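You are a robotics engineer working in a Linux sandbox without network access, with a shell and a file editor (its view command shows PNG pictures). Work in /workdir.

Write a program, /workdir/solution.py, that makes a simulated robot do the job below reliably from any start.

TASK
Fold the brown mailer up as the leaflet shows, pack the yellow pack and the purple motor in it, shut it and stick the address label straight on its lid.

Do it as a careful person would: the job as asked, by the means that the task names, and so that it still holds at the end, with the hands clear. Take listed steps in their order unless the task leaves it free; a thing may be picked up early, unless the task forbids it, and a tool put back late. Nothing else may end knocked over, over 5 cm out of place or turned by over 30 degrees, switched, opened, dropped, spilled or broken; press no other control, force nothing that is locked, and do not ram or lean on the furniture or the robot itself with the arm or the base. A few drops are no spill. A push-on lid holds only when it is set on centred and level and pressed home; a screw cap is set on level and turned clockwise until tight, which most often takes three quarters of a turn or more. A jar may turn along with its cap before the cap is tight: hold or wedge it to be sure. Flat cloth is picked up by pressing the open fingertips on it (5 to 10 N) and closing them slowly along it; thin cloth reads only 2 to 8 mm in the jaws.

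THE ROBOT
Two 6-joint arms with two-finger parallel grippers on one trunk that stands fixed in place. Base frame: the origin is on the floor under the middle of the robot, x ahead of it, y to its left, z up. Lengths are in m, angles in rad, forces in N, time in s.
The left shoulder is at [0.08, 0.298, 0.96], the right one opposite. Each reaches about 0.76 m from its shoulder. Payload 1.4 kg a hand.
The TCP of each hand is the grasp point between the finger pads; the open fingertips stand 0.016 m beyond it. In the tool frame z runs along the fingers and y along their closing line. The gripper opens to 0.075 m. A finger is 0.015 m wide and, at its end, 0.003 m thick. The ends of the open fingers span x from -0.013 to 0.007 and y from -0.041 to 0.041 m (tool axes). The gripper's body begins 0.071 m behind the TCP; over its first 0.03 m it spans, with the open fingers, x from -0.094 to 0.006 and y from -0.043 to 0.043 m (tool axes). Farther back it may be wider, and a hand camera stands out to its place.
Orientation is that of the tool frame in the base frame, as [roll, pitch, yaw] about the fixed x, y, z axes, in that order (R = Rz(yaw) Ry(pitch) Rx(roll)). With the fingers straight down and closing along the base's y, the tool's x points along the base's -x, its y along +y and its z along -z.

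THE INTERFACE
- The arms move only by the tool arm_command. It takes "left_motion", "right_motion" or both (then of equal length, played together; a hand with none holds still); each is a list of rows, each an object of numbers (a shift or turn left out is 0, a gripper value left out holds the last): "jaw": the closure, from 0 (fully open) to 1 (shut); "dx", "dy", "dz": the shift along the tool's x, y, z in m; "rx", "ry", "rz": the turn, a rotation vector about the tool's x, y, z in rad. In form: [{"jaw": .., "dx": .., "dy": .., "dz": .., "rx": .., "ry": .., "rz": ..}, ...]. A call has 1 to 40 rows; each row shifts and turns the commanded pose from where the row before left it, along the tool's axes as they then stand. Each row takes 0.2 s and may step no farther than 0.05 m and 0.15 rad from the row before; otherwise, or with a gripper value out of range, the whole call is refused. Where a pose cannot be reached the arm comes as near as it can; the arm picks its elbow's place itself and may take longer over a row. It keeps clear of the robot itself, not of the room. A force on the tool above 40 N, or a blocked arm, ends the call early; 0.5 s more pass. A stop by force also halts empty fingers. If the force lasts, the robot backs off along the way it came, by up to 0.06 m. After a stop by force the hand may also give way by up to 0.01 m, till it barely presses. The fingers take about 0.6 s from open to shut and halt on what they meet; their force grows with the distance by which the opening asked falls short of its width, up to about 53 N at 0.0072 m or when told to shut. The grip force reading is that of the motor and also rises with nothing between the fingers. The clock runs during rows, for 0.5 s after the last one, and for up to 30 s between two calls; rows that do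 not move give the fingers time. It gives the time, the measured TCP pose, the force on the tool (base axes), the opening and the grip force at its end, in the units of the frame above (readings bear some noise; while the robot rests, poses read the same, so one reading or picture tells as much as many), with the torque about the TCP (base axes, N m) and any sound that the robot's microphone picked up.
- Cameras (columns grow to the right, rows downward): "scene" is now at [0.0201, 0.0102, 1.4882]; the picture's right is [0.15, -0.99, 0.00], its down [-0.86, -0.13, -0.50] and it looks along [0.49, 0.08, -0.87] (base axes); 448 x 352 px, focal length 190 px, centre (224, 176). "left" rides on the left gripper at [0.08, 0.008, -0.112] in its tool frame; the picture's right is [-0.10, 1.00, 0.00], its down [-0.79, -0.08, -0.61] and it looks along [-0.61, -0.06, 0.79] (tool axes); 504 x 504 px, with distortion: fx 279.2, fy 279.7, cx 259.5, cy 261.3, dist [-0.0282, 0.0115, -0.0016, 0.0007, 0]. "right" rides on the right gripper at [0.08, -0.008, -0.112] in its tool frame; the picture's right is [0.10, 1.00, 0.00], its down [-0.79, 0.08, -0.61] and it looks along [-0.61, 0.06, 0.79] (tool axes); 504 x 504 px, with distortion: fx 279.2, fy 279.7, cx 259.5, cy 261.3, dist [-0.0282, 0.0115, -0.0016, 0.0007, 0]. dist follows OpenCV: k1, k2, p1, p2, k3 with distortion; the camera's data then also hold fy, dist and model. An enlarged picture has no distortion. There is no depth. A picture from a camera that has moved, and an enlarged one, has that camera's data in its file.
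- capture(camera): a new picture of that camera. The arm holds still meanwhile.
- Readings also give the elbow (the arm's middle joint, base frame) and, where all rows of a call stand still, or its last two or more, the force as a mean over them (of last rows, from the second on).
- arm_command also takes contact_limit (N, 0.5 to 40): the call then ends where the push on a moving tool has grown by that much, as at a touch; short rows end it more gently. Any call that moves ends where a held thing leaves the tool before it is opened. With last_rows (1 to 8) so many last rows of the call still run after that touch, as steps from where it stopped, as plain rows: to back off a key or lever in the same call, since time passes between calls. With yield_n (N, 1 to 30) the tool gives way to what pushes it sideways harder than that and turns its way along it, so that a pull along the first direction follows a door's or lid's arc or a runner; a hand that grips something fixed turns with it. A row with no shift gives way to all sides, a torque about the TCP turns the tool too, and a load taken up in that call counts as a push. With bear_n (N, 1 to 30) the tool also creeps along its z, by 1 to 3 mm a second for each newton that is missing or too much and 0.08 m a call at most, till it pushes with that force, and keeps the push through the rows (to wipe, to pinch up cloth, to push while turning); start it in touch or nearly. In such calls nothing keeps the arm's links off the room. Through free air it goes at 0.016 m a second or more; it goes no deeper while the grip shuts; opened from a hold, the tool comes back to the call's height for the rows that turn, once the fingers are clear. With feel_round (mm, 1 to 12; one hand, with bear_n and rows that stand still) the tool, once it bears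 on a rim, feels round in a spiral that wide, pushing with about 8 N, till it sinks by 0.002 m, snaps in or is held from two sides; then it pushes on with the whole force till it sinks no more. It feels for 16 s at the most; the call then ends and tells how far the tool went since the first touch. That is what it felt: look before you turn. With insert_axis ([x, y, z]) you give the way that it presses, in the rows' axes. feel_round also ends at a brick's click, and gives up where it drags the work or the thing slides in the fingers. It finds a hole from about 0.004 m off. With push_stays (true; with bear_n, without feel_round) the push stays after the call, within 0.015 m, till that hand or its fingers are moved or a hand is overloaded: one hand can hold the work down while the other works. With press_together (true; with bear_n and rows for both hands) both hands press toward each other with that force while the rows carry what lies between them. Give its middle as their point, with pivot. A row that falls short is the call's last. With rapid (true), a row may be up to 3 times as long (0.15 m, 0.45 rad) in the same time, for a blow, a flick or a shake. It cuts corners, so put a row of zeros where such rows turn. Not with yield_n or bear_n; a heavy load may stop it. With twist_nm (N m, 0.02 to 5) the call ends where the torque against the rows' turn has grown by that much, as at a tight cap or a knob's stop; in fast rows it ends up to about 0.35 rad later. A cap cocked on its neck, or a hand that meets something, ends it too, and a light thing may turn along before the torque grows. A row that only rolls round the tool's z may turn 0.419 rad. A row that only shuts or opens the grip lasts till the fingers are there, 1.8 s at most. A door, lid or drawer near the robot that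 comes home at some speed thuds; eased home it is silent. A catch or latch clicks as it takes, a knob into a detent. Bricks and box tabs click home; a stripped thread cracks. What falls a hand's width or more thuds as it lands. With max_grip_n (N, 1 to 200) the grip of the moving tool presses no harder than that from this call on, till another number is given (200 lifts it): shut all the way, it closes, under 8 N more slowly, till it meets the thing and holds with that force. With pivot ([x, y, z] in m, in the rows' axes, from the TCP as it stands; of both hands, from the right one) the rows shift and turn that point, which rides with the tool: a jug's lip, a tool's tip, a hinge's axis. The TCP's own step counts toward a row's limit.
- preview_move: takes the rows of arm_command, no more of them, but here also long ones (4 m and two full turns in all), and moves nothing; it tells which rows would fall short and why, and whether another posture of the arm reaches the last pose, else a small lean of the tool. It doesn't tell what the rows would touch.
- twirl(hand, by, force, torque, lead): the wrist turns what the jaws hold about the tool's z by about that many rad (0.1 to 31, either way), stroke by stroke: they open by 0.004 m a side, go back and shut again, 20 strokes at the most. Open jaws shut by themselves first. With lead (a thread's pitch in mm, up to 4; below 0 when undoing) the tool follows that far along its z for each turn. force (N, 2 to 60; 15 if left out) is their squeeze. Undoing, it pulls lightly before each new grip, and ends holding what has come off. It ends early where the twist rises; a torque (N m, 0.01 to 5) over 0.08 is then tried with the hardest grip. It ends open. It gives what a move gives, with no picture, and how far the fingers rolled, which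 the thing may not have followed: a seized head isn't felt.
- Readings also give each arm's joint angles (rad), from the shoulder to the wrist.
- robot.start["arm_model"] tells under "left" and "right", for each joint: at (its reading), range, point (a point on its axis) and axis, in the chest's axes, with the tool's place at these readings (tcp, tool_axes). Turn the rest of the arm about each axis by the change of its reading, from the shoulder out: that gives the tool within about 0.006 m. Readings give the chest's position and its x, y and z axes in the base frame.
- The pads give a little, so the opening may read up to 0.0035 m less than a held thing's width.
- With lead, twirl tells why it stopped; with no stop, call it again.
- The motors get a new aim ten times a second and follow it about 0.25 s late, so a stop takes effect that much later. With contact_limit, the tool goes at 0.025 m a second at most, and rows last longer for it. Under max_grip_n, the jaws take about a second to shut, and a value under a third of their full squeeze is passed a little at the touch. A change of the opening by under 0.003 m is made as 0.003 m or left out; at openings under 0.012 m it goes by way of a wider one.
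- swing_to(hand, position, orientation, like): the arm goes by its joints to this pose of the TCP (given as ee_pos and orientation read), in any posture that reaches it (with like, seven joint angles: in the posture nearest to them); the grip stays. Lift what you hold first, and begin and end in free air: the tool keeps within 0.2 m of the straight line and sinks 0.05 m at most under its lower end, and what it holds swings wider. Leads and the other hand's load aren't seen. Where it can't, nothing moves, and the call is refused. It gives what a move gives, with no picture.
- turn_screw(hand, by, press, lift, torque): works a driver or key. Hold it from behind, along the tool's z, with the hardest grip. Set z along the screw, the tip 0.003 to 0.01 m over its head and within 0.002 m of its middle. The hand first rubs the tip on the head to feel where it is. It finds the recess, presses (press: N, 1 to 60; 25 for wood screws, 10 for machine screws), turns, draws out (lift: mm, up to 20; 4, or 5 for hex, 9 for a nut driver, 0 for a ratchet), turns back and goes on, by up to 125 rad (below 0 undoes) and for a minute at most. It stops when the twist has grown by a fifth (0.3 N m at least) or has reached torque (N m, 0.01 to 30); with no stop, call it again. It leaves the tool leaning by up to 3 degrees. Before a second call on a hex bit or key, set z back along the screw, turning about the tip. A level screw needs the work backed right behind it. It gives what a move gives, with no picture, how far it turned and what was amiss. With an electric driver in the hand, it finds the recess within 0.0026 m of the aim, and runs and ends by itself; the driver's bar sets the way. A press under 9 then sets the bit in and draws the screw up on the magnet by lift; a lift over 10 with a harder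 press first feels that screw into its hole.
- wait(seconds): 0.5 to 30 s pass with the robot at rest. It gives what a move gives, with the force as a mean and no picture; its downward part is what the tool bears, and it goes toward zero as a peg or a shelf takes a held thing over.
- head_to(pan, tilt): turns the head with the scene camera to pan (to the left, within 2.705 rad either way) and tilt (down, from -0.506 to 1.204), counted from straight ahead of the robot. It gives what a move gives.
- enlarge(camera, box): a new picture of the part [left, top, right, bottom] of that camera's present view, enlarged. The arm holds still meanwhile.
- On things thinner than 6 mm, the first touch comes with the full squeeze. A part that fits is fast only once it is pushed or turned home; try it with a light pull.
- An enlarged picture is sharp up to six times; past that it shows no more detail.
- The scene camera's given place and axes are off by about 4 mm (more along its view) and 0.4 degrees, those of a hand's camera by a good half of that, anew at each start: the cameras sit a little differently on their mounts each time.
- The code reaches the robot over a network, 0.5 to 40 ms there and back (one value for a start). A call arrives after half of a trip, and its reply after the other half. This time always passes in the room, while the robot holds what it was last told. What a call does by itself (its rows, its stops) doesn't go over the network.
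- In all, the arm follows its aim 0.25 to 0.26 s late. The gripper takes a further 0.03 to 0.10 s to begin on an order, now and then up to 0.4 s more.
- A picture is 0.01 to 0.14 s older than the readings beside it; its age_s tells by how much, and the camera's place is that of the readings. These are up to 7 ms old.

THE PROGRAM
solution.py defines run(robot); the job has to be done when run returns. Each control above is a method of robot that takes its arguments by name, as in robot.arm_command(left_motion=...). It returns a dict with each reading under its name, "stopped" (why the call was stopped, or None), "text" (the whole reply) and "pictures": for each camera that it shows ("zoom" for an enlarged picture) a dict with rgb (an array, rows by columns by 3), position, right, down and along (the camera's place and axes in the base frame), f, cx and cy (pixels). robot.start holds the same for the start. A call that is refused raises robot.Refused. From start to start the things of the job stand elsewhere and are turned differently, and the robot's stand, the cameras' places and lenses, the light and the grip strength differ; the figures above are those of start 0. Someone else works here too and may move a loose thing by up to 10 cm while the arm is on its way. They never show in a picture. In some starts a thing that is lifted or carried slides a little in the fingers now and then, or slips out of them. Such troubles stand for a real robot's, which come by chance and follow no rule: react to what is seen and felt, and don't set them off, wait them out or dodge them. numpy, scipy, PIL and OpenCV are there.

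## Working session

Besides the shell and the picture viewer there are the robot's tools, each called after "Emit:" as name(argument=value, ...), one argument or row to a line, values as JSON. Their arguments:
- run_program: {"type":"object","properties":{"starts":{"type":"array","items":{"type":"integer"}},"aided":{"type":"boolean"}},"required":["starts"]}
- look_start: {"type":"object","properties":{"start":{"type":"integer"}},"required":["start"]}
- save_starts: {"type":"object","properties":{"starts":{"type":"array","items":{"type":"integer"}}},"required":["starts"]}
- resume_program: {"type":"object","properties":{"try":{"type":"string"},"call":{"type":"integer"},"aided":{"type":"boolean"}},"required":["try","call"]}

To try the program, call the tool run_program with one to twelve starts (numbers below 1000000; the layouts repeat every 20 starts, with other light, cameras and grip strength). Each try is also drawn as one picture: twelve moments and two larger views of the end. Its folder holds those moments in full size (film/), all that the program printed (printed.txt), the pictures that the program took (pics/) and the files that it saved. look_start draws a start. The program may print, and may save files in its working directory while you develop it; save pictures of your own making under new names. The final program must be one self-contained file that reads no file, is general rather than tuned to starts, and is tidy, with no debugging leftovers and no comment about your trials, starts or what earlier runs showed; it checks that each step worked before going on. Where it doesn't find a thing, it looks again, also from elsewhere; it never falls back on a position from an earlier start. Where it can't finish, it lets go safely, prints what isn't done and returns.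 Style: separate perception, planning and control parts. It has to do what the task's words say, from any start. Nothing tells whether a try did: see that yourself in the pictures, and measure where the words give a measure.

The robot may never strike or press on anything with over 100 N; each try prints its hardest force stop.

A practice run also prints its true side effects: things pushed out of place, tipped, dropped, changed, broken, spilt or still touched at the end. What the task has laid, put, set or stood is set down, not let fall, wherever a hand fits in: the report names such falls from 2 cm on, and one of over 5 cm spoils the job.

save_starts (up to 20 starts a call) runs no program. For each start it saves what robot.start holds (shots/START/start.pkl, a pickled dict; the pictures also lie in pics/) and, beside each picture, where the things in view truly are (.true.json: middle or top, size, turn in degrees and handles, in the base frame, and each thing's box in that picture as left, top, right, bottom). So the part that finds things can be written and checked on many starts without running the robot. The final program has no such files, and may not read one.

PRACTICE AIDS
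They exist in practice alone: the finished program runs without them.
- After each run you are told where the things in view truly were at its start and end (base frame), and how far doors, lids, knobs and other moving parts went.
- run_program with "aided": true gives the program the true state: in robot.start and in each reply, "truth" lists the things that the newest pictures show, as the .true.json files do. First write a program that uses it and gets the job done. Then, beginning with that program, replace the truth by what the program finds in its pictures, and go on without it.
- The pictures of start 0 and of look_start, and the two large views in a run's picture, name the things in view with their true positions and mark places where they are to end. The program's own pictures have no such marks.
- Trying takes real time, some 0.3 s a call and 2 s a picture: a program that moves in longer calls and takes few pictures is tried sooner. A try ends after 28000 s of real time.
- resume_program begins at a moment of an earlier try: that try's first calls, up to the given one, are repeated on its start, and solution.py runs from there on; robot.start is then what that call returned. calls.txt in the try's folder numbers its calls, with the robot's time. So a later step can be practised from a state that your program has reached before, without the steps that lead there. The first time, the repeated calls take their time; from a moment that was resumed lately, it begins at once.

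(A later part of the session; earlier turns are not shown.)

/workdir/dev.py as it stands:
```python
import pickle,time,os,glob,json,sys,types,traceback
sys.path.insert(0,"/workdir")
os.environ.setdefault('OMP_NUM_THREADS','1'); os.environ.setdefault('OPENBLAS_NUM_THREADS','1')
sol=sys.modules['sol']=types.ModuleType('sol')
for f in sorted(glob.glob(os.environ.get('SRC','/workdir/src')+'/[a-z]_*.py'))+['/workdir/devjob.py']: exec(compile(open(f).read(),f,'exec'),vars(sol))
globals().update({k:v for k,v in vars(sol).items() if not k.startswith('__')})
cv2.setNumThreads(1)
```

```bash
cd /workdir && cat src/j_job.py src/h_ctrl.py
```

```text
# ======================================================================================
# The job as a whole
# ======================================================================================
BENCH_HEIGHT = 0.75        # only a first guess: the size of the blank in the picture gives the true one
WITHIN_REACH = block((0.17, -0.55, BENCH_HEIGHT), (0.85, 0.62, BENCH_HEIGHT))
HEAD_TURNS = ((0.0, 1.05), (0.35, 0.95), (-0.3, 0.95))
MOST_ATTEMPTS = 5


class Job(Steps):
    """Looks, does the first step that is not yet done, and looks again."""

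    def __init__(self, robot):
        self.arms = {hand: Arm(robot.start, hand) for hand in HANDS}
        self.hands = Hands(robot, self.arms)
        self.eyes = Eyes(self.hands)
        self.scene = Scene(pose([0.4, 0, BENCH_HEIGHT]), {}, {}, BENCH_HEIGHT)
        self.attempt, self.attempts, self.relocations, self.hints = 0, Counter(), Counter(), {}
        self.done, self.script, self.label = set(), None, None

    # ---- getting ready ---------------------------------------------------------------
    def aside(self, hand):
        return Way(pose([0.26, 0.56 if hand == "left" else -0.48, BENCH_HEIGHT + 0.21], DOWN), 0.02)

    def clear_view(self):
        away = {hand: self.aside(hand) for hand in HANDS if np.linalg.norm((self.hands.pose(hand) - self.aside(hand).T)[:3, 3]) > 0.05}
        if away:
            self.hands.travel(away, self.scene)
        for hand in HANDS:
            self.hands.make_sure(hand)

    def prepare(self):
        """Finds everything and calibrates the hands on the blank, which has to lie still meanwhile."""
        calibrated = set()
        for pan, tilt in HEAD_TURNS:
            try:
                self.clear_view()
                if not calibrated:
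                    self.survey()
                for hand in 2 * HANDS:
                    if hand not in calibrated and self.calibrate(hand) & self.lay_still():
                        calibrated.add(hand)
                if len(calibrated) == 2:
                    return
            except Trouble as trouble:
                self.noticed(trouble)
                self.eyes.turn_head(pan, tilt)
        raise Trouble("the flat mailer was not found")

    def lay_still(self):
        """Whether the flat blank still lies where it was found."""
        before = self.scene
        self.look()
        box = self.scene.laid_flat().box
        still = np.abs(apply(box, EDGE_POINT) - apply(before.box, EDGE_POINT)).max() < 0.003
        self.scene = self.scene.but(before.box if still else box, **before.angles)
        return still

    def survey(self):
        """Finds the board and the flat blank, which also shows how the head's camera is tilted."""
        self.eyes.board = None
        self.eyes.board = find_board(self.eyes.zoom(WITHIN_REACH, 0), BENCH_HEIGHT)
        if self.eyes.board is None:
            raise Trouble("the board is not in sight")
        overview = self.eyes.zoom(self.eyes.board, 0.03)
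        box = mailer_at(centred(overview, varied(state_of(self.scene), ["yaw"], np.arange(0, 360, 6)), BENCH_HEIGHT)[None], BENCH_HEIGHT)[0][0]
        view = self.eyes.zoom(apply(box, EDGE_POINT), 0.04)
        box = box @ twist(fit_blank(view, lambda x: box @ twist(x), np.array([0.015, 0.015, 0.01, 0.015, 0.015, 0.06]), 24))
        floor = box[2, 3]
        level = pose(box[:3, 3], rot(Z * yaw_of(box)))
        self.eyes.mount = self.eyes.mount @ inv(view.T) @ level @ inv(box) @ view.T
        overview.T = level @ inv(box) @ overview.T
        self.eyes.board = find_board(overview, floor)
        self.scene = Scene(level, {}, {}, floor, self.eyes.board)
        for name in SIZES:
            self.find(name, overview)

    def calibrate(self, hand):
        """Shows the blank to a hand's camera from several postures, to learn where that hand truly is."""
        arm, taken, sights = self.arms[hand], [], []

        def sighted(q, view, camera, reach):
            tool = arm.true_pose(q) @ arm.mount
            view.T = tool @ camera
            with suppress(Trouble):
                x = fit_blank(view, lambda x: tool @ inv(twist(x)) @ inv(tool) @ self.scene.box, np.repeat([0.02, 0.07], 3), reach)
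                return [(q, tool @ twist(x))]
            return []

        for q in viewpoints(arm, self.scene, self.hands.limb(other_than(hand)), *self.eyes.from_hand(hand)):
            with suppress(NoRoom):
                self.hands.travel({hand: Way(arm.true_pose(q))}, self.scene)
                self.hands.wait(0.5)
                taken.append((arm.solve(self.hands.pose_as_read(hand)), *self.eyes.from_hand(hand)))
                sights += sighted(*taken[-1], 16 if len(sights) > 1 else 48)
                if sights:
                    arm.calibrate(*zip(*sights))
        sights = [sight for shot in taken for sight in sighted(*shot, 16)]
        return len(sights) >= 5 and arm.calibrate(*zip(*sights)) < 0.003

    # ---- looking ---------------------------------------------------------------------
    def doubts(self, worked):
        """How far each part of the mailer's state may well differ from what is expected after work on these folds."""
        doubt = {**dict.fromkeys(FOLDS, 4.0), "x": 0.01, "y": 0.01, "yaw": 5, "lid": 0.5, "tuck": 1.0}
        doubt["tip"] = 0.3 if "back" in self.done else 15
        if "L" in self.done and "R" in self.done:
            doubt.update({name: 0.3 for name in FOLDS if "ear" in name}, front=1, back=1, lid=2, tuck=4)
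        return {**doubt, **dict.fromkeys(worked, 20.0)}

    def view_mailer(self):
        P = np.vstack(list(self.scene.points.values()))
        return self.eyes.zoom(np.vstack([P, P.mean(0) + 0.15 * (X + Y), P.mean(0) - 0.15 * (X + Y)]), 0.05)

    def look(self, worked=(), or_else=()):
        """Brings the scene up to date, starting from what is expected or else from these scenes."""
        self.clear_view()
        for _ in range(2):
            before, view = self.scene, self.view_mailer()
            seen = max((follow_mailer(view, scene, self.doubts(worked)) for scene in (before, *or_else)), key=lambda found: found[1])[0]
            self.scene = before.with_mailer_moved(seen.box @ inv(before.box)).but(**seen.angles)
            if np.linalg.norm((seen.box - before.box)[:2, 3]) < 0.04:
                break
        outside = [name for name in SIZES if not (self.scene.holds(name) and (self.scene.angles["lid"] > 30 or self.find(name, view)))]
        overview = self.eyes.zoom(self.scene.board, 0.03)
        for name in outside:
            self.find(name, overview)
        if self.scene.angles["lid"] > 60:
            lid = apply(self.scene.panel("lid"), PANEL_CORNERS["lid"])
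            self.label = find_label(view, lid[:, 2].mean() + CARD / 2, lid, False)

    def find(self, name, view):
        if name == "feeder":
            T = None if "label" in self.done else find_label(view, self.scene.floor - CARD / 2 - FEEDER_BODY[:, 2].min(), self.scene.board)
            T = T if T is None else T @ inv(LABEL_ON_FEEDER)
        else:
            T = find_item(view, name, self.scene)
        if T is not None:
            self.scene = self.scene.placed(name, T)
        return T is not None

    def find_closely(self, name):
        """Looks at a thing from near by; where it does not show, from other places too."""
        for turn in (None, *HEAD_TURNS):
            if name in self.scene.blocks and self.find(name, self.eyes.zoom(self.scene.blocks[name][0][None, :3, 3], 0.09)):
                return
            if turn:
                self.eyes.turn_head(*turn)
            self.find(name, self.eyes.zoom(self.scene.board, 0.1))
        raise Trouble(f"the {name} is not in sight")

    def check_unmoved(self):
        """With the hands near: the board must not show where the mailer should be."""
        view = self.view_mailer()
        inside = (cv2.erode(np.uint8(mailer_mask(view, self.scene)), np.ones((11, 11))) > 0) & ~view.hidden
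        self.bare = (view.green & inside).sum() / (inside.sum() + 1000)
        if self.bare > 0.04:
            raise Postponed("the mailer has been moved")

    def confirm(self, hand, name, T):
        """Just before the grip: the hand's camera must show the thing where it is expected."""
        view, size = self.eyes.from_hand(hand)[0], SIZES[name]
        corners, colour = {"pack": (block(-size / 2, size / 2), view.yellow), "motor": (MOTOR_BODY, view.purple),
                           "feeder": (apply(LABEL_ON_FEEDER, LABEL), view.white)}[name]
        expected = paint(colour.shape, [view.pixels(apply(T, corners))]) * ~view.hidden
        patches = blobs(colour & (cv2.dilate(expected, np.ones((25, 25))) > 0), 20)
        shown = paint(colour.shape, [np.vstack(patches)] if patches else [])
        self.bare = 1 - (shown * expected).sum() / (expected.sum() + 1)
        if self.bare > 0.35 + 0.1 * self.attempt:
            raise Postponed(f"the {name} has been moved")

    # ---- what comes next -------------------------------------------------------------
    def rolled(self, tag):
        return sum(self.scene.angles[part + tag] for part in SIDE_PARTS) > 235 and self.scene.angles["outer" + tag] > 80

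    def packed(self, name):
        """Whether an item lies in the mailer, so near its place that the other one and the lid's wings fit in."""
        if not self.scene.holds(name):
            return False
        low, high = ITEMS[name]["span"] + 0.003 * max(self.attempts["pack", (name,)] - 1, 0) * np.array([-1, 1])
        return self.scene.angles["wingL"] > 45 or low < apply(inv(self.scene.box), self.scene.blocks[name][0][:3, 3])[0] < high

    def next_fold(self):
        """The next step on the walls, its arguments and the folds that it works on; None when they stand."""
        angles, open_sides = self.scene.angles, [tag for tag in "LR" if not self.rolled(tag)]
        self.done -= {*open_sides, *["seated" + tag for tag in open_sides]}
        if len(open_sides) == 2:
            if angles["back"] > 86 - 4 * self.attempts["crease_back", ()]:
                self.done.add("back")
            if angles["front"] < 33 or angles["back"] < 27:
                return self.begin, (), ("front", "back")
            if angles["front"] < (50 if "back" in self.done and self.attempts["crease_front", ()] else 70):
                return self.crease_front, (), ("front", "front_earL", "front_earR")
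            if "back" not in self.done:
                return self.crease_back, (), ("back", "back_earL", "back_earR")
        for wall in ("back", "front"):
            for tag in open_sides:
                if angles[wall + "_ear" + tag] < (80 if self.attempts["fold_ear", (wall, tag)] < 2 and angles["outer" + tag] < 20 else 72):
                    if wall == "back" and len(open_sides) == 2 and angles["back"] > 78 + 3 * self.attempts["set_back_wall", (68,)]:
                        return self.set_back_wall, (68,), ("back",)
                    return self.fold_ear, (wall, tag), (wall + "_ear" + tag, "back", "front")
        for tag in "LR":
            if len(open_sides) == 2 and abs(angles["back"] - 88) > 2 + self.attempts["set_back_wall", (87,)]:
                return self.set_back_wall, (87,), ("back",)
            loose = tag not in self.done and self.done >= {"seatedL", "seatedR"} and self.attempts["roll_side", (tag,)] < 3
            if tag in open_sides or loose:
                return self.roll_side, (tag,), [part + tag for part in SIDE_PARTS]
            if "seated" + tag not in self.done:
                return self.seat_side, (tag,), ()

    def next_step(self):
        angles = self.scene.angles
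        if angles["lid"] < 84:
            if self.next_fold():
                return self.next_fold()
            for name in ITEMS:
                if not self.packed(name):
                    return self.pack, (name,), ()
            for tag in "LR":
                if angles["wing" + tag] < 88:
                    return self.fold_wing, (tag,), ("wing" + tag,)
            if angles["tuck"] < 40:
                return self.fold_tuck, (), ("tuck",)
            return self.shut_lid, (), ("lid", "tuck")
        if self.label is None:
            return self.stick_label, (), ()
        if "smoothed" not in self.done:
            return self.smooth_label, (), ()

    def begin(self):
        """Raises the front wall; if it lies out of reach, the blank is turned first."""
        try:
            self.raise_front()
        except NoRoom:
            self.turn_blank()
            raise Postponed

    def work(self):
        while self.next_step():
            step, arguments, worked = self.next_step()
            key = step.__name__, arguments
            self.attempt, self.script, undone = int(self.attempts[key]), None, [self.scene]
            self.starting(key)
            if self.attempt >= MOST_ATTEMPTS:
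                raise Trouble("the step " + key[0].replace("_", " ") + " fails again and again")
            try:
                step(*arguments)
                self.attempts[key], undone = self.attempts[key] + 1, []
            except Trouble as trouble:
                self.noticed(trouble)
                self.attempts[key] += 0.25 if isinstance(trouble, Postponed) else 1
                self.let_go()
            try:
                self.look(worked, undone if self.script else ())
            except Trouble as trouble:
                self.noticed(trouble)
                self.let_go()
                self.look(FOLDS)

    def let_go(self):
        """Eases off, opens the jaws and draws the hands back, the one that holds the mailer last."""
        for hand in sorted(HANDS, key=lambda hand: self.script is None or hand != self.script.hand):
            here = Way(self.hands.pose(hand), min(self.hands.opening(hand) + 0.025, FULL_OPENING))
            near = self.scene.room(self.hands.limb(hand), tips_may_touch=False)[0] < 0.012 or here.T[2, 3] < self.scene.floor + 0.04
            for w in (here, here.backed(0.04).moved(0.005 * Z), here.backed(0.08).moved(0.02 * Z))[:3 if near else 1]:
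                with suppress(Trouble):
                    self.hands.go(hand, w, step=0.012)
            with suppress(Trouble):
                self.hands.go(hand, self.hands.way[hand], max_grip_n=200)


def run(robot):
    job = Job(robot)
    try:
        job.prepare()
        job.work()
    except Trouble as trouble:
        job.let_go()
        print("Not done:", trouble)


# ======================================================================================
# Control: moving the hands
# ======================================================================================
class Hands:
    """Turns ways into the robot's rows, allowing for the arms' errors and softness."""

    def __init__(self, robot, arms):
        self.robot, self.arms, self.reading = robot, arms, robot.start
        self.commanded, self.way, self.bias, self.sounds, self.unsure = {}, {}, {}, [], set()
        for hand in HANDS:
            self.way[hand], self.bias[hand] = Way(self.pose(hand), self.opening(hand)), np.zeros(3)
            self.take_as_it_stands(hand)

    def call(self, control, **arguments):
        try:
            reply = getattr(self.robot, control)(**arguments)
        except self.robot.Refused as refusal:
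            raise Trouble(str(refusal)) from refusal
        if "left_ee_pos" in reply:
            self.reading = reply
        return reply

    def joints(self, hand):
        return np.array(self.reading[hand + "_joint angles"])[JOINTS]

    def opening(self, hand):
        return float(self.reading[hand + "_opening"])

    def holds_something(self, hand):
        return self.opening(hand) > self.way[hand].opening + 0.012

    def pose(self, hand):
        arm, q, w = self.arms[hand], self.joints(hand), self.way.get(hand)
        return arm.true_pose(q - JOINT_FLEX * arm.torques(q, w.force, w.point) if w else q)

    def limb(self, hand):
        return Limb(self.arms[hand], self.joints(hand)[None], self.opening(hand))

    def miss(self, hand):
        """From where the tool's working point should be to where it is."""
        w = self.way[hand]
        return apply(self.pose(hand), w.point) - apply(w.T, w.point)

    def pose_as_read(self, hand):
        return pose(self.reading[hand + "_ee_pos"], Rotation.from_euler("xyz", self.reading[hand + "_orientation"]).as_matrix())

    def take_as_it_stands(self, hand):
        self.commanded[hand] = self.pose_as_read(hand)
        self.unsure.add(hand)

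    def _row(self, hand, poses, q, opening):
        """The row that leads from the last of these poses toward joint angles; adds the pose that it leads to."""
        step = twist_of(inv(poses[-1]) @ self.arms[hand].chain(q)[0])
        step *= min(1, 0.049 / (np.linalg.norm(step[:3]) + 1e-9), 0.148 / (np.linalg.norm(step[3:]) + 1e-9))
        poses.append(poses[-1] @ twist(step))
        return dict(zip(("dx", "dy", "dz", "rx", "ry", "rz"), step.tolist()),
                    jaw=float(np.clip(1 - opening / FULL_OPENING, 0, 1)))

    def _play(self, aims, carrying=False, **options):
        """Plays each hand's aims, which are joint angles and an opening. The robot also ends a call where a row falls
        a little short, or where card slides between the fingers as a lost load would; then the rest is played on."""
        count, done, stop = max(map(len, aims.values())), 0, None
        for _ in range(count // 40 + 14):
            poses = {hand: [self.commanded[hand]] for hand in aims}
            reply = self.call("arm_command", **options, **{
                hand + "_motion": [self._row(hand, poses[hand], *own[min(k, len(own) - 1)]) for k in range(done, min(done + 40, count))]
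                for hand, own in aims.items()})
            self.sounds += re.findall(r"click|thud", reply["text"])
            short = re.findall(r"(left|right) hand out of reach.*?row (\d+).*?short by ([\d.]+) m and ([\d.]+) rad", reply["text"])
            played = min([int(row) for _, row, _, _ in short], default=min(40, count - done))
            self.commanded.update({hand: own[played] for hand, own in poses.items()})
            if reply["stopped"]:
                stop = reply["stopped"]
                for hand in HANDS:
                    self.take_as_it_stands(hand)
                if carrying or "left the tool" not in stop:
                    break
                played, count = max(int(re.search(r"row (\d+)", reply["text"])[1]) - 1, 0), count + 1
            elif short:
                stop = "a pose is out of reach"
                if not all([self._fell_short(hand, *poses[hand][played - 1:played + 1], float(shift), float(turn)) for hand, _, shift, turn in short]):
                    break
            done += played
            if done >= count:
                return
        self.way.update({hand: Way(self.pose(hand), self.way[hand].opening) for hand in aims})
        raise Trouble(stop)

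    def _fell_short(self, hand, before, aimed, shift, turn):
        """Reckons where a row that fell short by so much has left the command; tells whether that is near enough."""
        arm, q, w = self.arms[hand], self.joints(hand), self.way[hand]
        lag = twist_of(inv(aimed) @ arm.chain(q + arm.lead(q, w.force, w.point))[0])
        self.commanded[hand] = aimed @ twist(np.r_[shift * unit(lag[:3]), turn * unit(lag[3:])])
        self.unsure.add(hand)
        return shift < (0.022 if w.force.any() else 0.012) and turn < 0.1

    def make_sure(self, hand):
        """In free air: gives the robot the commanded pose outright, after a stop has left it known only roughly."""
        if hand in self.unsure:
            T = self.commanded[hand]
            self.call("swing_to", hand=hand, position=T[:3, 3].tolist(), like=list(self.reading[hand + "_joint angles"]),
                      orientation=Rotation.from_matrix(T[:3, :3]).as_euler("xyz").tolist())
            self.unsure.remove(hand)

    def follow(self, legs, **options):
        """Takes the hands through legs, each a way for every hand that moves and the length of a row."""
        last = dict(self.way)
        aims = {hand: [] for hand in HANDS if last[hand].force.any() or any(hand in ways for ways, _ in legs)}
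        for ways, step in legs:
            count = max(self._rows_needed(last[hand], w, step) for hand, w in ways.items())
            for hand in aims:
                arm, a, b = self.arms[hand], last[hand], ways.get(hand, last[hand])
                for share in np.arange(1, count + 1) / count:
                    q = arm.joints_for(shifted(blend(a.T, b.T, share, b.point), self.bias[hand]))
                    q = q + (1 - share) * arm.lead(q, a.force, a.point) + share * arm.lead(q, b.force, b.point)
                    if arm.slack(q) < -0.05:
                        raise Trouble(f"the {hand} hand cannot reach")
                    aims[hand].append((q, a.opening + share * (b.opening - a.opening)))
                last[hand] = b
        self.way = last
        self._play(aims, **options)

    def go(self, hand, *ways, step=0.02, **options):
        self.follow([({hand: w}, step) for w in ways], **options)

    def wait(self, seconds):
        self.call("wait", seconds=seconds)

    @staticmethod
    def _rows_needed(a, b, step):
        return int(np.ceil(max(0.5, np.linalg.norm(apply(a.T, b.point) - apply(b.T, b.point)) / step,
                               np.linalg.norm(a.T[:3, 3] - b.T[:3, 3]) / 0.035, np.linalg.norm(a.force - b.force) / 3,
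                               np.linalg.norm(rotvec(a.T[:3, :3].T @ b.T[:3, :3])) / 0.12,
                               abs(a.opening - b.opening) / 0.02) - 1e-6))

    def settle(self, hand, within=0.001):
        """In free air: aims past the way by what the joints' friction leaves."""
        for _ in range(3):
            miss = self.miss(hand)
            if np.linalg.norm(miss) < within or np.linalg.norm(self.bias[hand]) > 0.008:
                return
            self.bias[hand] = self.bias[hand] - np.clip(miss, -0.004, 0.004)
            self.go(hand, self.way[hand])

    def touch_down(self, hand):
        """While the fingers press on something level: takes its height to be as they feel it."""
        self.bias[hand] = np.clip(self.miss(hand)[2], -0.008, 0.004) * Z

    def _joint_path(self, hand, goal, scene, other, load):
        """Joint angles, a row apart, that take a hand to a way through free air."""
        arm = self.arms[hand]
        q, there = arm.solve(self.commanded[hand]), arm.joints_for(goal.T)
        vias = route(arm, scene, q, there, goal.opening, other, load) if arm.slack(there) > -0.04 else None
        if vias is None:
            return None
        path = []
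        for via in vias:
            T = arm.chain(np.linspace(q, via, 100))[0]
            steps = inv(T[:-1]) @ T[1:]
            rows = np.r_[0, np.cumsum(np.maximum(np.linalg.norm(steps[:, :3, 3], axis=1) / 0.047,
                                                 Rotation.from_matrix(steps[:, :3, :3]).magnitude() / 0.143))]
            shares = np.interp(np.linspace(0, rows[-1], int(rows[-1]) + 2), rows, np.linspace(0, 1, 100))[1:]
            path += [q + share * (via - q) for share in shares]
            q = via
        return np.array(path + [there])

    def travel(self, goals, scene, load=None):
        """Takes hands to their ways through free air: together where they keep apart, else one by one."""
        for order in (list(goals), list(goals)[::-1]):
            limbs, paths = {hand: self.limb(hand) for hand in HANDS}, {}
            for hand in order:
                paths[hand] = self._joint_path(hand, goals[hand], scene, limbs[other_than(hand)], load)
                if paths[hand] is None:
                    break
                limbs[hand] = Limb(self.arms[hand], paths[hand][-1:], goals[hand].opening)
            else:
                break
        else:
            raise NoRoom("no free route for the " + " and ".join(goals) + " hand")
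        delay = 0
        while len(order) == 2 and delay < len(paths[order[0]]):
            time = np.arange(max(len(paths[order[0]]), len(paths[order[1]]) + delay))
            a, b = (Limb(self.arms[hand], paths[hand][np.clip(time - late, 0, len(paths[hand]) - 1)], FULL_OPENING)
                    for hand, late in zip(order, (0, delay)))
            room = a.room_to_limb(b)
            if room.min() >= min(0.03, room[0] - 0.002, room[-1] - 0.002):
                break
            delay += 3
        aims = {hand: [(self.arms[hand].solve(self.commanded[hand]), self.way[hand].opening)] * late
                + [(q, goals[hand].opening) for q in paths[hand]] for hand, late in zip(order, (0, delay))}
        for hand in goals:
            self.way[hand], self.bias[hand] = goals[hand], np.zeros(3)
        self._play(aims, carrying=load is not None)


# ======================================================================================
# Control: taking pictures
# ======================================================================================
class Eyes:
    """Takes pictures and gives them the true poses of their cameras."""

    def __init__(self, hands):
        self.hands, self.mount, self.board = hands, np.eye(4), None
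        self.whole = View(hands.robot.start["pictures"]["scene"])

    def turn_head(self, pan, tilt):
        self.hands.call("head_to", pan=pan, tilt=tilt)
        self.whole = View(self.hands.call("capture", camera="scene")["pictures"]["scene"])

    def zoom(self, P, margin):
        """An enlarged picture from the head that shows these points with a margin (m) round them."""
        size, pixels = self.whole.size, self.whole.pixels(np.vstack([P + margin * (X + Y), P - margin * (X + Y)]))
        half = np.clip((np.ptp(pixels, axis=0) / size).max(), 1 / 8, 1) * size / 2
        middle = np.clip((pixels.min(0) + pixels.max(0)) / 2, half, size - half)
        box = np.r_[middle - half, middle + half].round().astype(int).tolist()
        view = View(self.hands.call("enlarge", camera="scene", box=box)["pictures"]["zoom"])
        view.T = view.T @ self.mount
        return self._masked(view)

    def from_hand(self, hand):
        """A picture from a hand's camera, and that camera's pose on the tool as it is given."""
        view = View(self.hands.call("capture", camera=hand)["pictures"][hand])
        camera = inv(self.hands.pose_as_read(hand)) @ view.T
        view.T = self.hands.pose(hand) @ self.hands.arms[hand].mount @ camera
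        return self._masked(view), camera

    def _masked(self, view):
        """The table has the colour of card, so only what shows against the board counts; nor do the hands."""
        parts = [apply(self.hands.pose(hand), part) for hand in HANDS for part in hand_parts(self.hands.opening(hand))]
        ahead = [view.pixels(P) for P in parts if apply(inv(view.T), P)[:, 2].min() > 0.02]
        view.hidden = cv2.dilate(paint(view.card.shape, ahead), np.ones((9, 9))) > 0
        view.card *= ~view.hidden
        if self.board is not None:
            rim = np.linspace(self.board, np.roll(self.board, 1, 0), 30).reshape(-1, 3)
            view.card *= paint(view.card.shape, [view.pixels(rim)])
            view.bench = paint(view.card.shape, [view.pixels(rim + 0.1 * np.sign(rim - rim.mean(0)) * (0.4, 1, 0) + 0.02 * Z)]) > 0
        return view
```

```bash
cd /workdir && cat t4.py | head -30; python t4.py 079 | cut -c1-200 | head -30; cat ov.sh; cat st.sh; cat replan.py
```

```text
import re,glob,sys,numpy as np
for d in sorted(sum([glob.glob('runs/%s_start*'%r) for r in sys.argv[1:]],[])):
    for s in open(d+'/log.txt').read().split('STEP ')[1:]:
        if not s.startswith('crease_back') or 'bear' not in s: continue
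        pl=[l for l in s.split('\n') if 'plan fold' in l and 'ELSE' not in l][-1]; g=lambda k:float(re.search(' '+k+r'=(\S+)',pl)[1]); o=[]
        for l in s.split('\n'):
            m=re.match(r' +(13|bear) c\d+ . o\d+ e(\[.*?\]) F(\[.*?\]).*\| \S+ \S+ (\S+).*back=(\d+)',l)
            if m:
                e=np.array(eval(m[2])); F=np.array(eval(m[3])); y=np.radians(float(m[4])); v=np.array([-np.sin(y),np.cos(y),0]); a=np.radians(147); out=v*np.cos(a)+[0,0,np.sin(a)]; n=-v*np.sin(a)+[0,0,np.cos(a)]
                o.append('%3.0f %3.0f F%2.0f >%s'%(e@out,e@n,-F@n,m[5]))
        print(d[5:].replace('_start','/'),pl.split()[5][0],'u%.0f h%.0f t%.0f r%.0f'%(g('last_u')*1e3,g('last_heading'),g('last_tilt'),g('last_roll')),' | '.join(o),re.findall(r'look.*? (front=\S+ back=\S+)',s))
079/21 r u48 h199 t4 r-137   7  -2 F12 >142 |   8   8 F12 >149 |   8   8 F10 >150 |   8  10 F12 >152 ['front=74 back=90']
079/23 r u47 h189 t47 r-88 -18  -2 F12 >140 | -13   6 F12 >146 | -13   6 F11 >148 | -13   6 F11 >148 ['front=82 back=88']
079/26 r u48 h158 t34 r-45  -8   3 F11 >139 |  -8   7 F11 >145 |  -6   9 F13 >148 |  -7  10 F14 >148 ['front=82 back=88']
079/27 r u56 h169 t39 r-10  13  42 F 9 >36 |  13  44 F 8 >36 |  14  43 F 7 >36 |  14  43 F 7 >36 ['front=82 back=37']
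079/27 r u41 h155 t26 r-42  -7  15 F 8 >136 |  -6  15 F13 >140 |  -7  16 F13 >140 |  -7  16 F12 >140 ['front=83 back=82']
079/28 r u57 h176 t48 r-25 -10  -5 F11 >140 |  -7   3 F12 >147 |  -6   4 F12 >148 |  -7   5 F13 >150 ['front=78 back=90']
079/29 r u35 h161 t36 r-60 -19  -3 F11 >139 |  10   8 F14 >151 |   8  15 F10 >158 |   7  18 F10 >161 ['front=66 back=97']
079/30 r u1 h229 t50 r-63  10  -0 F14 >141 |  11   6 F 9 >146 |  10   7 F 8 >148 |  10   7 F 9 >148 ['front=85 back=86(!89)']
079/31 l u40 h23 t23 r-121 -19  -1 F11 >139 |   6   9 F13 >149 |   5   9 F11 >151 |   6  11 F10 >152 ['front=73 back=92']
079/33 r u45 h168 t50 r-48 -17  -3 F11 >140 |   7   8 F15 >150 |  -8   5 F11 >151 |   8  20 F14 >161 ['front=66 back=96']
079/37 l u14 h333 t41 r229   9  -3 F17 >142 |  10   3 F10 >149 |  10   4 F 9 >149 |  10   4 F 9 >150 ['front=78 back=89']
079/39 r u50 h145 t34 r-79   6  -2 F15 >142 |   6   6 F11 >149 |   7   9 F11 >152 |   7  14 F 9 >156 ['front=67 back=92']
#!/bin/bash
# overview: steps and troubles on one line per start
r=$1; shift
for n in "$@"; do echo -n "== $n: "; awk '/^STEP/{s=$2; for(i=3;$i!="try";i++) s=s $i; gsub(/fold_|crease_|_side|set_|_wall|_label|_lid/,"",s); gsub(/earback/,"be",s); gsub(/earfront/,"fe",s); printf " %s",s; if($(i+1)>0) printf "#%s@%s",$(i+1),$(i+3)} /TROUBLE/{$1=""; if($2=="Postponed" && NF==2) printf "~"; else {$2=""; printf "[%s]",substr($0,3,38)}} /^(DONE|STOP|GAVE|EXC)/{printf " => %s",$0} END{print ""}' runs/${r}_start$n/log.txt; done
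#!/bin/bash
# st.sh RUN PATTERN starts... : the log's steps that match
r=$1; p=$2; shift; shift
for n in "$@"; do echo "== $n"; awk -v p="STEP $p" '/^STEP/{on=($0 ~ "^"p)} on' runs/${r}_start$n/log.txt | sed -E 's/ \| pack .*//; s/([a-z_]+)=(-?[0-9]+\.[0-9]{3})[0-9]+/\1=\2/g; s/^ +/ /; s/, /,/g' | cut -c1-${W:-190}; done
exec(open('/workdir/dev.py').read())
import re
os.environ['DRY']='1'
def marks(run,pat,starts):
    for n in starts:
        L=open(f'/workdir/runs/{run}_start{n}/log.txt').read().split('STEP ')
        for s in L[1:]:
            if re.match(pat,s) and 'move the mailer' not in s:
                c=int(re.search(r'call (\d+)',s)[1]); yield n,c,pickle.load(open(glob.glob(f'/workdir/runs/{run}_start{n}/mark_{c:03d}_*')[0],'rb'))
def replan(j,elsewhere=False):
    out=[]
    def plan(what,script_of,ranges_of,dislike=None,hands=HANDS,movable=True):
        ps=[Plan(j.arms,j.scene,script_of,h,ranges_of(h),dislike,0,None,elsewhere) for h in hands]; p=min(ps,key=lambda p:p.cost); p.script=script_of(p.hand,**p.values); out.append(p); raise Stop
    j.plan=plan; j.find_closely=lambda n:None
    try: getattr(j,j.key[0])(*j.key[1])
    except Stop: return out[0]
if __name__=='__main__':
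    for n,c,j in marks(sys.argv[1],sys.argv[2],sys.argv[3:]):
        p=replan(j,'ELSE' in os.environ); print(n,c,*j.key[1],p.hand,fmt({k.replace('last_','l').replace('first_','f'):v for k,v in p.values.items() if 'hold' not in k}),'room %.0f cost %.0f'%(p.room*1e3,p.cost*1e3),flush=True)
```

```bash
cd /workdir && cat devjob.py | cut -c1-220
```

```text
import pickle,time,os,glob,json,sys,traceback
np.set_printoptions(precision=4,suppress=True,linewidth=200)
deg=np.degrees
def cached_arms(n):
    st=pickle.load(open(f'/workdir/shots/{n}/start.pkl','rb')); A={h:Arm(st,h) for h in HANDS}
    return st,A
def from_truth(truth,S=None):
    S=Scene(np.eye(4),{},{},0.7505) if S is None else S.but()
    for t in truth or []:
        nm=t['name']
        if nm=='brown mailer': S.box=pose([t['centre'][0],t['centre'][1],0.7505],rot(Z*rad(t['yaw']))); S.tilt=t['tilt']; S.z=t['centre'][2]; S.box=pose(t['centre'],S.box[:3,:3]@rot(-X*rad(t['tilt']))) if t['tilt']>1 els
        elif nm in('yellow pack','purple motor'): S.blocks[nm.split()[1]]=(pose(t['centre'],rot(Z*rad(t['yaw']))),np.array(t['size']))
        elif nm=='address label' and 'feeder' not in S.blocks: S.blocks['feeder']=(pose([t['centre'][0]+0.031,t['centre'][1],0.787],rot(-Z*np.pi/2)),SIZES['feeder'])
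        elif 'now' in t and nm.startswith('brown mailer'):
            w=nm.split()[2:]; sd={'left':'L','right':'R'}.get(w[0],''); n=' '.join(w[1:] if sd else w)
            S.angles[{'front wall':'front','back wall':'back','tuck flap':'tuck','outer wall':'outer','wall top':'top','inner wall':'inner','lid wing':'wing'}.get(n,n).replace(' ','_')+sd]=t['now']
    T={t['name'][13:]:t for t in truth or [] if 'pivot' in t and t['name'].startswith('brown mailer')}; B=inv(S.box)
    def axis_angle(part):
        for sd,sg in (('left',1),('right',-1)):
            if sd+' '+part in T: a=sg*B[:3,:3]@T[sd+' '+part]['axis']; return a
    a=axis_angle('back ear')
    if 'back wall' not in T and a is not None: S.angles['back']=deg(np.arctan2(a[2],a[1]))
    a=axis_angle('front ear')
    if 'front wall' not in T and a is not None: S.angles['front']=deg(np.arctan2(-a[2],a[1]))
    a=axis_angle('lid wing')
    if 'lid' not in T and a is not None: S.angles['lid']=(deg(np.arctan2(a[2],a[1]))-S.angles['back']+90)%360-90
    for sd,sg in (('left',-1),('right',1)):
        tag=sd[0].upper()
        if sd+' outer wall' not in T and sd+' wall top' in T: p=apply(B,T[sd+' wall top']['pivot']); S.angles['outer'+tag]=deg(np.arctan2(p[2],sg*p[0]-0.083))
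    return S
def true_state(truth):
    """state vector with nan for what the truth leaves out"""
    S=from_truth(truth,Scene(np.eye(4)*np.nan,dict.fromkeys(HINGES,np.nan),{},0.7505))
    w=[t for t in truth if 'lid wing' in t['name']]
    if w and np.isnan(S.angles['back']):
        B=inv(S.box); a=B[:3,:3]@w[0]['axis']*(1 if 'left' in w[0]['name'] else -1); p=apply(B,w[0]['pivot'])-BACK_CREASE-0.0497*unit(a); tot=deg(np.arctan2(a[2],a[1]))%360
        b=deg(np.arctan2(p[2],p[1])); tot-=360*(tot>300)
        if abs(b-tot)<4: p=apply(B,w[0]['pivot'])-BACK_CREASE; b=tot=deg(np.arctan2(p[2],p[1]))
        S.angles.update(back=b,lid=tot-b)
    return state_of(S)
def start_scene(n):
    S=None
    for f in glob.glob(f'/workdir/shots/{n}/pics/*.true.json'):
        d=json.load(open(f)); S=from_truth(d if isinstance(d,list) else d.get('things',d),S)
    f=S.blocks['feeder'][0][:3,3]; S.board=np.array([f[0]-0.031+0.072,f[1]+0.315,.7505])+np.array([[-.21,-.43,0],[.21,-.43,0],[.21,.43,0],[-.21,.43,0]])
    return S
def fmt(d): return ' '.join('%s=%.3g'%kv for kv in d.items())
def log(*a):
    if 'DRY' in os.environ: print(*a)
    else:
        with open('log.txt','a') as f: print(*a,file=f)
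_Hands=Hands
class Hands(_Hands):
    n=0; truth=None; unsure=set()
    def call(s,c,**a):
        r=_Hands.call(s,c,**a); s.n+=1; s.truth=r.get('truth',s.truth)
        odd=[l for l in r['text'].split('\n') if l and not l.startswith(('t:','left_','right_','chest','head','truth','stops so far','left joints allow','right joints allow'))]
        if odd and c in('arm_command','wait'): log('   TEXT',s.n,c,str(odd)[:250])
        if c in('enlarge','capture') and 'DRY' not in os.environ:
            p=dict(next(iter(r['pictures'].values()))); p['rgb']=cv2.imencode('.png',p['rgb'])[1]
            pickle.dump((p,{k:v for k,v in s.reading.items() if k not in('pictures','truth')},s.truth,a),open('p_%03d.pkl'%s.n,'wb'))
        return r
    def __getstate__(s): return {**{k:v for k,v in vars(s).items() if k!='robot'},'reading':{k:v for k,v in s.reading.items() if k!='pictures'}}
def load_pic(f):
    p,reading,truth,a=pickle.load(open(f,'rb')); p['rgb']=cv2.imdecode(p['rgb'],1); return p,reading,truth,a
Eyes.__getstate__=lambda s:{**vars(s),'whole':slim(s.whole)}
def slim(v):
    w=View.__new__(View); vars(w).update({k:x for k,x in vars(v).items() if np.size(x)<100}); return w
_route=route
def route(*a,**k):
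    t=time.process_time(); r=_route(*a,**k)
    if time.process_time()-t>1 or r is None: log('   route',a[0].hand,r and len(r),'%.1fs'%(time.process_time()-t))
    return r
def short(n): return n.replace('front_ear','fe').replace('back_ear','be')
def brief(x,t=None):
    o=['%.0f %.0f %.1f'%(x[0]*1e3,x[1]*1e3,x[2])]
    for k in range(3,len(STATE)):
        bad=t is not None and abs(x[k]-t[k])>(2.5 if STATE[k] in('back','front','lid') else 6)
        if abs(x[k])>4 or bad: o.append('%s=%.0f'%(short(STATE[k]),x[k])+('(!%.0f)'%t[k] if bad else ''))
    return ' '.join(o)
class Stop(BaseException): pass
_Job=Job
class Job(_Job):
    stop=staticmethod(lambda j,key:False); film=(); W=np.eye(4); key=('',()); cpu=0
    def chosen(s,what,p,elsewhere):
        log('  plan',what,p.hand,fmt(p.values),'room %.0f cost %.0f'%(p.room*1e3,p.cost*1e3),'%.0fs'%(time.process_time()-s.cpu),'ELSEWHERE '+brief(state_of(s.scene.but(p.move@s.scene.box)))[:16] if elsewhere else ''); s
    def noticed(s,t): log('  TROUBLE',type(t).__name__,t)
    def starting(s,key):
        s.key=key; s.cpu=time.process_time(); log('STEP',key[0],*key[1],'try',s.attempt,'call',s.hands.n,'t=%.0f'%s.hands.reading['t'])
        pickle.dump(s,open('mark_%03d_%.2f.pkl'%(s.hands.n,s.hands.reading['t']),'wb'))
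        if Job.stop(s,key): raise Stop
    trace=()
    def perform(s,script):
        if s.key[0] in Job.trace:
            for st in script.stages[1:]:
                if st.step and st.pause is None and st.weighed and not st.free: st.pause=0
        _Job.perform(s,script)
    def truly(s):
        return true_state(s.hands.truth) if s.hands.truth else None
    def note(s,stage):
        h=s.hands; k=next((k for k,x in enumerate(s.script.stages) if x is stage),stage)
        if s.key[0] in Job.film: s.view_mailer()
        t=s.truly()
        log('    ',k,'c%d'%h.n,*['%s o%.0f e%s F%s'%(a[0],h.opening(a)*1e3,np.int32((h.miss(a)*1e3).round()).tolist(),np.int32(np.round(h.reading[a+'_wrist_force'])).tolist()) for a in s.script.ways],'|',brief(t) if t is
    def things(s):
        S=from_truth(s.hands.truth); o=[]
        for n,(T,_) in s.scene.blocks.items():
            B=inv(s.scene.box) if s.scene.holds(n) else np.eye(4); o.append('%s%s %.0f %.0f %.0f'%(n,'IN'*int(s.scene.holds(n)),*(B@T)[:2,3]*1e3,deg(yaw_of(B@T))))
            if n in S.blocks: e=(s.W@T-S.blocks[n][0])[:2,3]*1e3; o.append('(%.0f %.0f %.0f)'%(*e,(deg(yaw_of(s.W@T@inv(S.blocks[n][0])))+90)%(180 if n=='pack' else 360)-90))
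        return ' '.join(o)
    def survey(s):
        _Job.survey(s)
        if s.hands.truth: s.W=from_truth(s.hands.truth).box@inv(s.scene.box)
    def calibrate(s,hand):
        ok=_Job.calibrate(s,hand); x=s.arms[hand].errors; log('cal',hand,ok,deg(x[:6]).round(1),(x[6:9]*1e3).round(),(x[12:15]*1e3).round()); return ok
    def view_mailer(s):
        v=_Job.view_mailer(s); s.seen=s.truly(); s.pic=s.hands.n; return v
    def look(s,worked=(),or_else=()):
        if 'DRY' not in os.environ: s.clear_view(); pickle.dump((s.scene,s.doubts(worked),*or_else),open('before_%03d.pkl'%(s.hands.n+1),'wb'))
        _Job.look(s,worked,or_else); t=s.seen; x=state_of(s.scene); e='' if t is None else (state_of(s.scene.but(s.W@s.scene.box))-t)[:3]*[1e3,1e3,1]
        log('  look p%d'%s.pic,brief(x,t),'ERR %s'%e.round() if len(e) and abs(e).max()>2.5 else '','|',s.things())
        if s.label is not None: L=inv(s.scene.box)@s.label; log('  label',(L[:3,3]*1e3).round(),'%.1f'%deg(yaw_of(L)))
    def find_closely(s,name): _Job.find_closely(s,name); log('  close p%d'%s.hands.n,s.things())
    def check_unmoved(s):
        try: _Job.check_unmoved(s)
        finally:
            if s.bare>.005: log('  bare %.3f p%d'%(s.bare,s.hands.n))
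    def confirm(s,*a):
        try: _Job.confirm(s,*a)
        finally: log('  confirm %.2f p%d'%(s.bare,s.hands.n))
    def __getstate__(s): return {**vars(s),'script':None}
Scene.__getstate__=lambda s:{k:v for k,v in vars(s).items() if k in('box','angles','blocks','floor','board')}
def dev_run(robot,first=None):
    j=None
    try:
        if robot.start['t']>0:
            js=[pickle.load(open(f,'rb')) for f in sorted(glob.glob('/workdir/runs/0[7-9][0-9]_*/mark_*.pkl')+glob.glob('/workdir/runs/1*/mark_*.pkl'),reverse=True) if -0.01<robot.start['t']-float(f.split('_')[-1][:-4])<
            j=min(js,key=lambda j:round(sum(np.abs(np.array(j.hands.reading[h+'_ee_pos'])-robot.start[h+'_ee_pos']).sum() for h in HANDS),3)); j.hands.robot=robot
            if first: first(j)
        else: j=Job(robot); j.prepare()
        j.work(); end='DONE'
    except Stop: end='STOP'
    except Trouble as e: end='GAVE UP %s'%e
    except Exception: log(traceback.format_exc()); end='EXC'
    log(end,j.key,'t=%.0f cpu=%.0f'%(j.hands.reading['t'],time.process_time())); print(end,j.key)
```

```bash
cd /workdir && tail -3 src/i_steps.py && cat src/f_plan.py | sed -n 1,239p
```

```text
        self.perform(self.plan("press the label on", script_of, lambda hand: dict(tilt=(-10, 35), flip=(-1, 1)),
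                               lambda tilt, **_: 1e-4 * abs(tilt), movable=False))
        self.done.add("smoothed")


# ======================================================================================
# Planning: hand poses for a piece of work, and routes between them
# ======================================================================================
class Way:
    """A place for a point of the tool, the tool's axes, the jaws' opening and the push, in the base frame."""

    def __init__(self, T, opening=0.0, point=TIP, force=(0, 0, 0)):
        self.T, self.opening, self.point, self.force = T, opening, np.asarray(point, float), np.asarray(force, float)
        self.room = PLENTY

    def pushing(self, force):
        return Way(self.T, self.opening, self.point, force)

    def opened(self, opening):
        return Way(self.T, opening, self.point, self.force)

    def moved(self, shift):
        return Way(shifted(self.T, shift), self.opening, self.point)

    def backed(self, distance):
        return self.moved(-distance * self.T[..., :3, 2])


def way(frame, place, R, opening=0.0, point=TIP, force=(0, 0, 0)):
    """A Way that is given in another frame."""
    return Way(frame @ pose(np.asarray(place) - turned(R, point), R), opening, point, turned(frame[..., :3, :3], force))


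@dataclass
class Stage:
    """One moment of a piece of work: the scene then, the hands' ways and what their fingers touch."""
    scene: Scene
    ways: dict
    touched: dict
    anchored: bool = False     # the ways do not go by the mailer's place
    step: float = 0.02         # length of the rows that lead here
    free: bool = False         # the hands come here by any free route ...
    load: tuple = None         # ... maybe with a block in the jaws
    pause: float = None        # seconds of rest
    settle: bool = False       # the working hand makes good what it lags
    check: object = None       # raises Trouble unless all is well
    grip: float = None         # the greatest squeeze from here on
    weighed: bool = True


class Script:
    """The stages of a piece of work for a working and a holding hand; what is not given anew stays as it is."""

    def __init__(self, hand, scene, touched=(), held=(), anchored=False):
        self.hand, self.scene, self.anchored, self.ways, self.stages = hand, scene, anchored, {}, []
        self.touched = {hand: touched, other_than(hand): held}

    def add(self, work=None, hold=None, scene=None, **manner):
        given = {self.hand: work, other_than(self.hand): hold}
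        self.ways = {**self.ways, **{hand: w for hand, w in given.items() if w}}
        self.scene = scene or self.scene
        self.stages.append(Stage(self.scene, self.ways, self.touched, self.anchored, **manner))

    def via(self, *given, **manner):
        """A stage that lies so near to others that its room need not be looked at."""
        self.add(*given, weighed=False, **manner)

    def or_else(self, **angles):
        """The last stage has to leave room at these angles, too."""
        self.stages.append(Stage(self.scene.but(**angles), self.ways, self.touched, step=None))


def leeway(arms, stages, cost, limit, moves=None):
    """For each candidate: the least room (m) that the arms have in these stages, and its cost with that of the
    tight places added. Candidates whose cost passes the limit are given up.

    With `moves`, the mailer is first taken along these displacements, and the work is done at the last one."""
    count, joints, stages = len(cost), {}, [stage for stage in stages if stage.weighed]
    least, cost = np.full(count, PLENTY), cost.copy()

    def weigh(room, which=slice(None), weight=1):
        least[which] = np.minimum(least[which], room)
        cost[which] += weight * np.maximum(WANTED_ROOM - room, 0) ** 3 / WANTED_ROOM ** 2

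    if moves:
        before, *between, after = (stages[0].scene.room_to_move(moved) for moved in moves)
        weigh(np.minimum(after, np.min(between, 0) + 0.008 - np.minimum(before, 0.004)), weight=4)
    for stage in stages:
        for hand, w in stage.ways.items():
            if w not in joints:
                arm, moved = arms[hand], moves[-1] if moves and not stage.anchored else np.eye(4)
                q = np.broadcast_to(arm.joints_for(moved @ w.T, 2), (count, 6))
                joints[w] = [q, q + arm.lead(q, turned(moved[..., :3, :3], w.force), w.point) if w.force.any() else q]
                slack = np.minimum(arm.slack(np.array(joints[w])).min(0), arm.slack(arm.solve(inv(arm.foot) @ moved @ w.T)))
                weigh(np.minimum(w.room, 0.004 + 0.08 * slack))
    cost[np.argsort(cost)[300:]] += 1
    limit = min(limit, 1.0)
    for stage in stages:
        alive = np.flatnonzero(cost <= limit)
        if not len(alive):
            break
        limbs = {hand: [Limb(arms[hand], q[alive], w.opening, truly) for q, truly in zip(joints[w], (True, False))]
                 for hand, w in stage.ways.items()}
        for hand, (true, aimed) in limbs.items():
            room = stage.scene.room(true, stage.touched[hand], moved=moves[-1][alive] if moves else None)
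            weigh(np.minimum(room, aimed.room_to_trunk()), alive)
        if len(limbs) == 2:
            weigh(np.min([a.room_to_limb(b) for a, b in zip(limbs["left"], limbs["right"])], 0), alive)
    return least, np.where(cost <= limit, cost, cost + 1)


def breed(judge, ranges, seed=0, hint=None, rounds=16, count=160, kept=16):
    """Values in these ranges of which the judge thinks best, with the room and the cost that it gives them."""
    rng = np.random.default_rng(seed)
    low, high = np.array(list(ranges.values()), float).T
    values = rng.uniform(low, high, (1200, len(low)))
    if hint:
        known = [name in hint for name in ranges]
        values[:1 if all(known) else 300, known] = [hint[name] for name in ranges if name in hint]
    best = np.zeros((0, len(low) + 2))
    for turn in range(rounds):
        least, cost = judge(dict(zip(ranges, values.T)), best[-1, -1] if turn else np.inf)
        best = np.vstack([best, np.c_[values, least, cost]])
        best = best[np.argsort(best[:, -1])[:kept]]
        a, b, c = best[rng.integers(kept, size=(3, count)), :-2]
        step = rng.normal(size=a.shape) * (high - low) * 10 ** rng.uniform(-1.7, -0.5, (count, 1))
        values = a + (b - c) * rng.uniform(-0.4, 0.6, (count, 1)).clip(0) + step * (rng.uniform(size=a.shape) < 0.35)
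        values = np.clip(values, low, high)
    return dict(zip(ranges, best[0])), best[0, -2], best[0, -1]


HANDY_PLACE = pose([0.42, 0, 0], rot(-Z * np.pi / 2))
RELOCATIONS = dict(shift_x=(-0.12, 0.12), shift_y=(-0.16, 0.16), swing=(-60, 60))


def handy_place(scene, from_feeder):
    """The place where both arms reach the mailer best, as far as the feeder allows."""
    return shifted(HANDY_PLACE, vec(0, max(scene.blocks["feeder"][0][1, 3] + from_feeder, 0.02), scene.floor))


def awkwardness(box, place=HANDY_PLACE, filled=False):
    """A cost that grows as the mailer stands farther from a place. Once filled, it should keep facing the robot for its label."""
    turn = np.abs(yaw_of(inv(place) @ box))
    return 0.02 * np.linalg.norm((box - place)[..., :2, 3], axis=-1) + 0.003 * turn + 0.1 * filled * np.maximum(turn - 0.3, 0)


def relocation(box, share, shift_x, shift_y, swing):
    return pose(share * vec(shift_x, shift_y, 0)) @ turn_about(box[:3, 3], vec(0, 0, rad(share * swing)))


class Plan:
    """The best values for a hand's script, with the mailer where it is or where it had better be."""

    def __init__(self, arms, scene, script_of, hand, ranges, dislike, seed, hint, elsewhere=False):
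        def parted(values):
            return {name: values[name] for name in ranges}, {name: values.get(name, 0.0) for name in RELOCATIONS}

        def judge(values, limit):
            own, place = parted(values)
            cost = 0 * next(iter(own.values())) + (dislike(**own) if dislike else 0)
            moves = [relocation(scene.box, share, **place) for share in np.linspace(0, 1, 7)]
            cost = cost + awkwardness(moves[-1] @ scene.box, filled=scene.holds("pack"))
            return leeway(arms, script_of(hand, **own).stages, cost, limit, elsewhere and moves)

        values, self.room, self.cost = breed(judge, {**ranges, **RELOCATIONS} if elsewhere else ranges, seed, hint, 26 if elsewhere else 16)
        self.hand, (self.values, place) = hand, parted(values)
        self.move = relocation(scene.box, 1, **place)


JOINT_REACH = np.array([0.45, 0.45, 0.4, 0.3, 0.22, 0.15])     # m of hand travel per rad, roughly


def joint_line(a, b, step=0.025):
    return np.linspace(a, b, int(np.linalg.norm((b - a) * JOINT_REACH) / step) + 2)


def route(arm, scene, start, goal, opening, other, load=None):
    """Joint angles that lead from start to goal clear of the scene and the other limb, or None."""
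    def room(q):
        limb = Limb(arm, q, opening, load=load)
        least = np.minimum(scene.room(limb, tips_may_touch=False), limb.room_to_limb(other))
        return np.minimum(least, limb.points[..., 2].min(-1) - scene.floor)

    ends, berth = room(np.array([start, goal])), WANTED_ROOM

    def free(q, spare=0.0):
        wanted = berth
        for end, there in zip((start, goal), ends):
            wanted = np.minimum(wanted, there - 0.002 + 0.12 * np.linalg.norm((q - end) * JOINT_REACH, axis=1))
        return room(q) >= wanted + spare

    def joined(a, b):
        return free(joint_line(a, b)).all()

    if joined(start, goal):
        return [goal]
    rng, nodes, known = np.random.default_rng(0), np.array([start, goal]), {}
    for spread, berth in ((0.04, 0.02), (0.07, 0.02), (0.11, 0.02), (0.16, 0.016), (0.03, 0.012), (0.07, 0.008), (0.2, 0.004)):
        known = known if berth == WANTED_ROOM else {edge: True for edge in known if known[edge]}
        vias = start + rng.uniform(-0.2, 1.2, (400, 1)).clip(0, 1) * (goal - start)
        T = arm.chain(vias)[0]
        back, up = rng.uniform(-1, 2, (2, 400, 1)).clip(0) * spread
        vias = arm.solve(shifted(T, up * Z - back * T[:, :3, 2])) + rng.normal(size=(400, 6)) * rng.uniform(size=(400, 1)) * spread / JOINT_REACH
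        vias = vias[arm.slack(vias) > 0.05]
        nodes = np.vstack([nodes, vias[free(vias, 0.006)] if len(vias) else vias])
        length = cdist(nodes * JOINT_REACH, nodes * JOINT_REACH)
        graph = np.where(length <= np.sort(length, 1)[:, [min(12, len(nodes) - 1)]], length, 0)
        for _ in range(40):
            for edge in [edge for edge, fine in known.items() if not fine]:
                graph[edge] = graph[edge[::-1]] = 0
            before, path = dijkstra(graph, False, 1, True)[1], [0]
            while path[-1] not in (1, -9999):
                path.append(before[path[-1]])
            if path[-1] != 1:
                break
            edges = list(zip(path, path[1:]))
            known.update({edge: joined(*nodes[list(edge)]) for edge in edges if edge not in known})
            if all(known[edge] for edge in edges):
                kept = [0]
                while kept[-1] < len(path) - 1:
                    kept.append(next(k for k in range(len(path) - 1, 0, -1)
                                     if k == kept[-1] + 1 or joined(nodes[path[kept[-1]]], nodes[path[k]])))
                return [nodes[path[k]] for k in kept[1:]]
    return None


def viewpoints(arm, scene, other, view, camera, count=8):
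    """Joint angles, as unlike each other as can be, from which a hand's camera (at this pose on the tool) sees the blank."""
    rng, middle = np.random.default_rng(0), apply(scene.box, BACK_CREASE)
    home = np.degrees(np.arctan2(*(arm.base - middle)[1::-1]))
    T = pose(middle + rng.uniform((-0.2, -0.2, 0.08), (0.12, 0.2, 0.17), (5000, 3)),
             aim(*rng.uniform((0, 0, home - 130), (360, 60, home + 130), (5000, 3)).T))
    T = T[arm.slack(arm.solve(T)) > 0.2]
    pixels = view.pixels(apply(view.T @ inv(T @ camera) @ scene.box, EDGE_POINT[EDGE_CUT]))
    seen = (view.shows(pixels, 25) & (sample(np.float32(view.hidden), pixels) < 0.5)).mean(1)
    q = arm.solve(T[np.argsort(-seen)[:max((seen > 0.55).sum(), 60)]])
    limb = Limb(arm, q, 0)
    q = q[np.minimum(scene.room(limb, tips_may_touch=False), limb.room_to_limb(other) - 0.02) > 0.029]
    chosen = [0]
    for _ in range(count - 1):
        chosen.append(np.argmax(cdist(q, q[chosen]).min(1)))
    for k in range(1, count):
```

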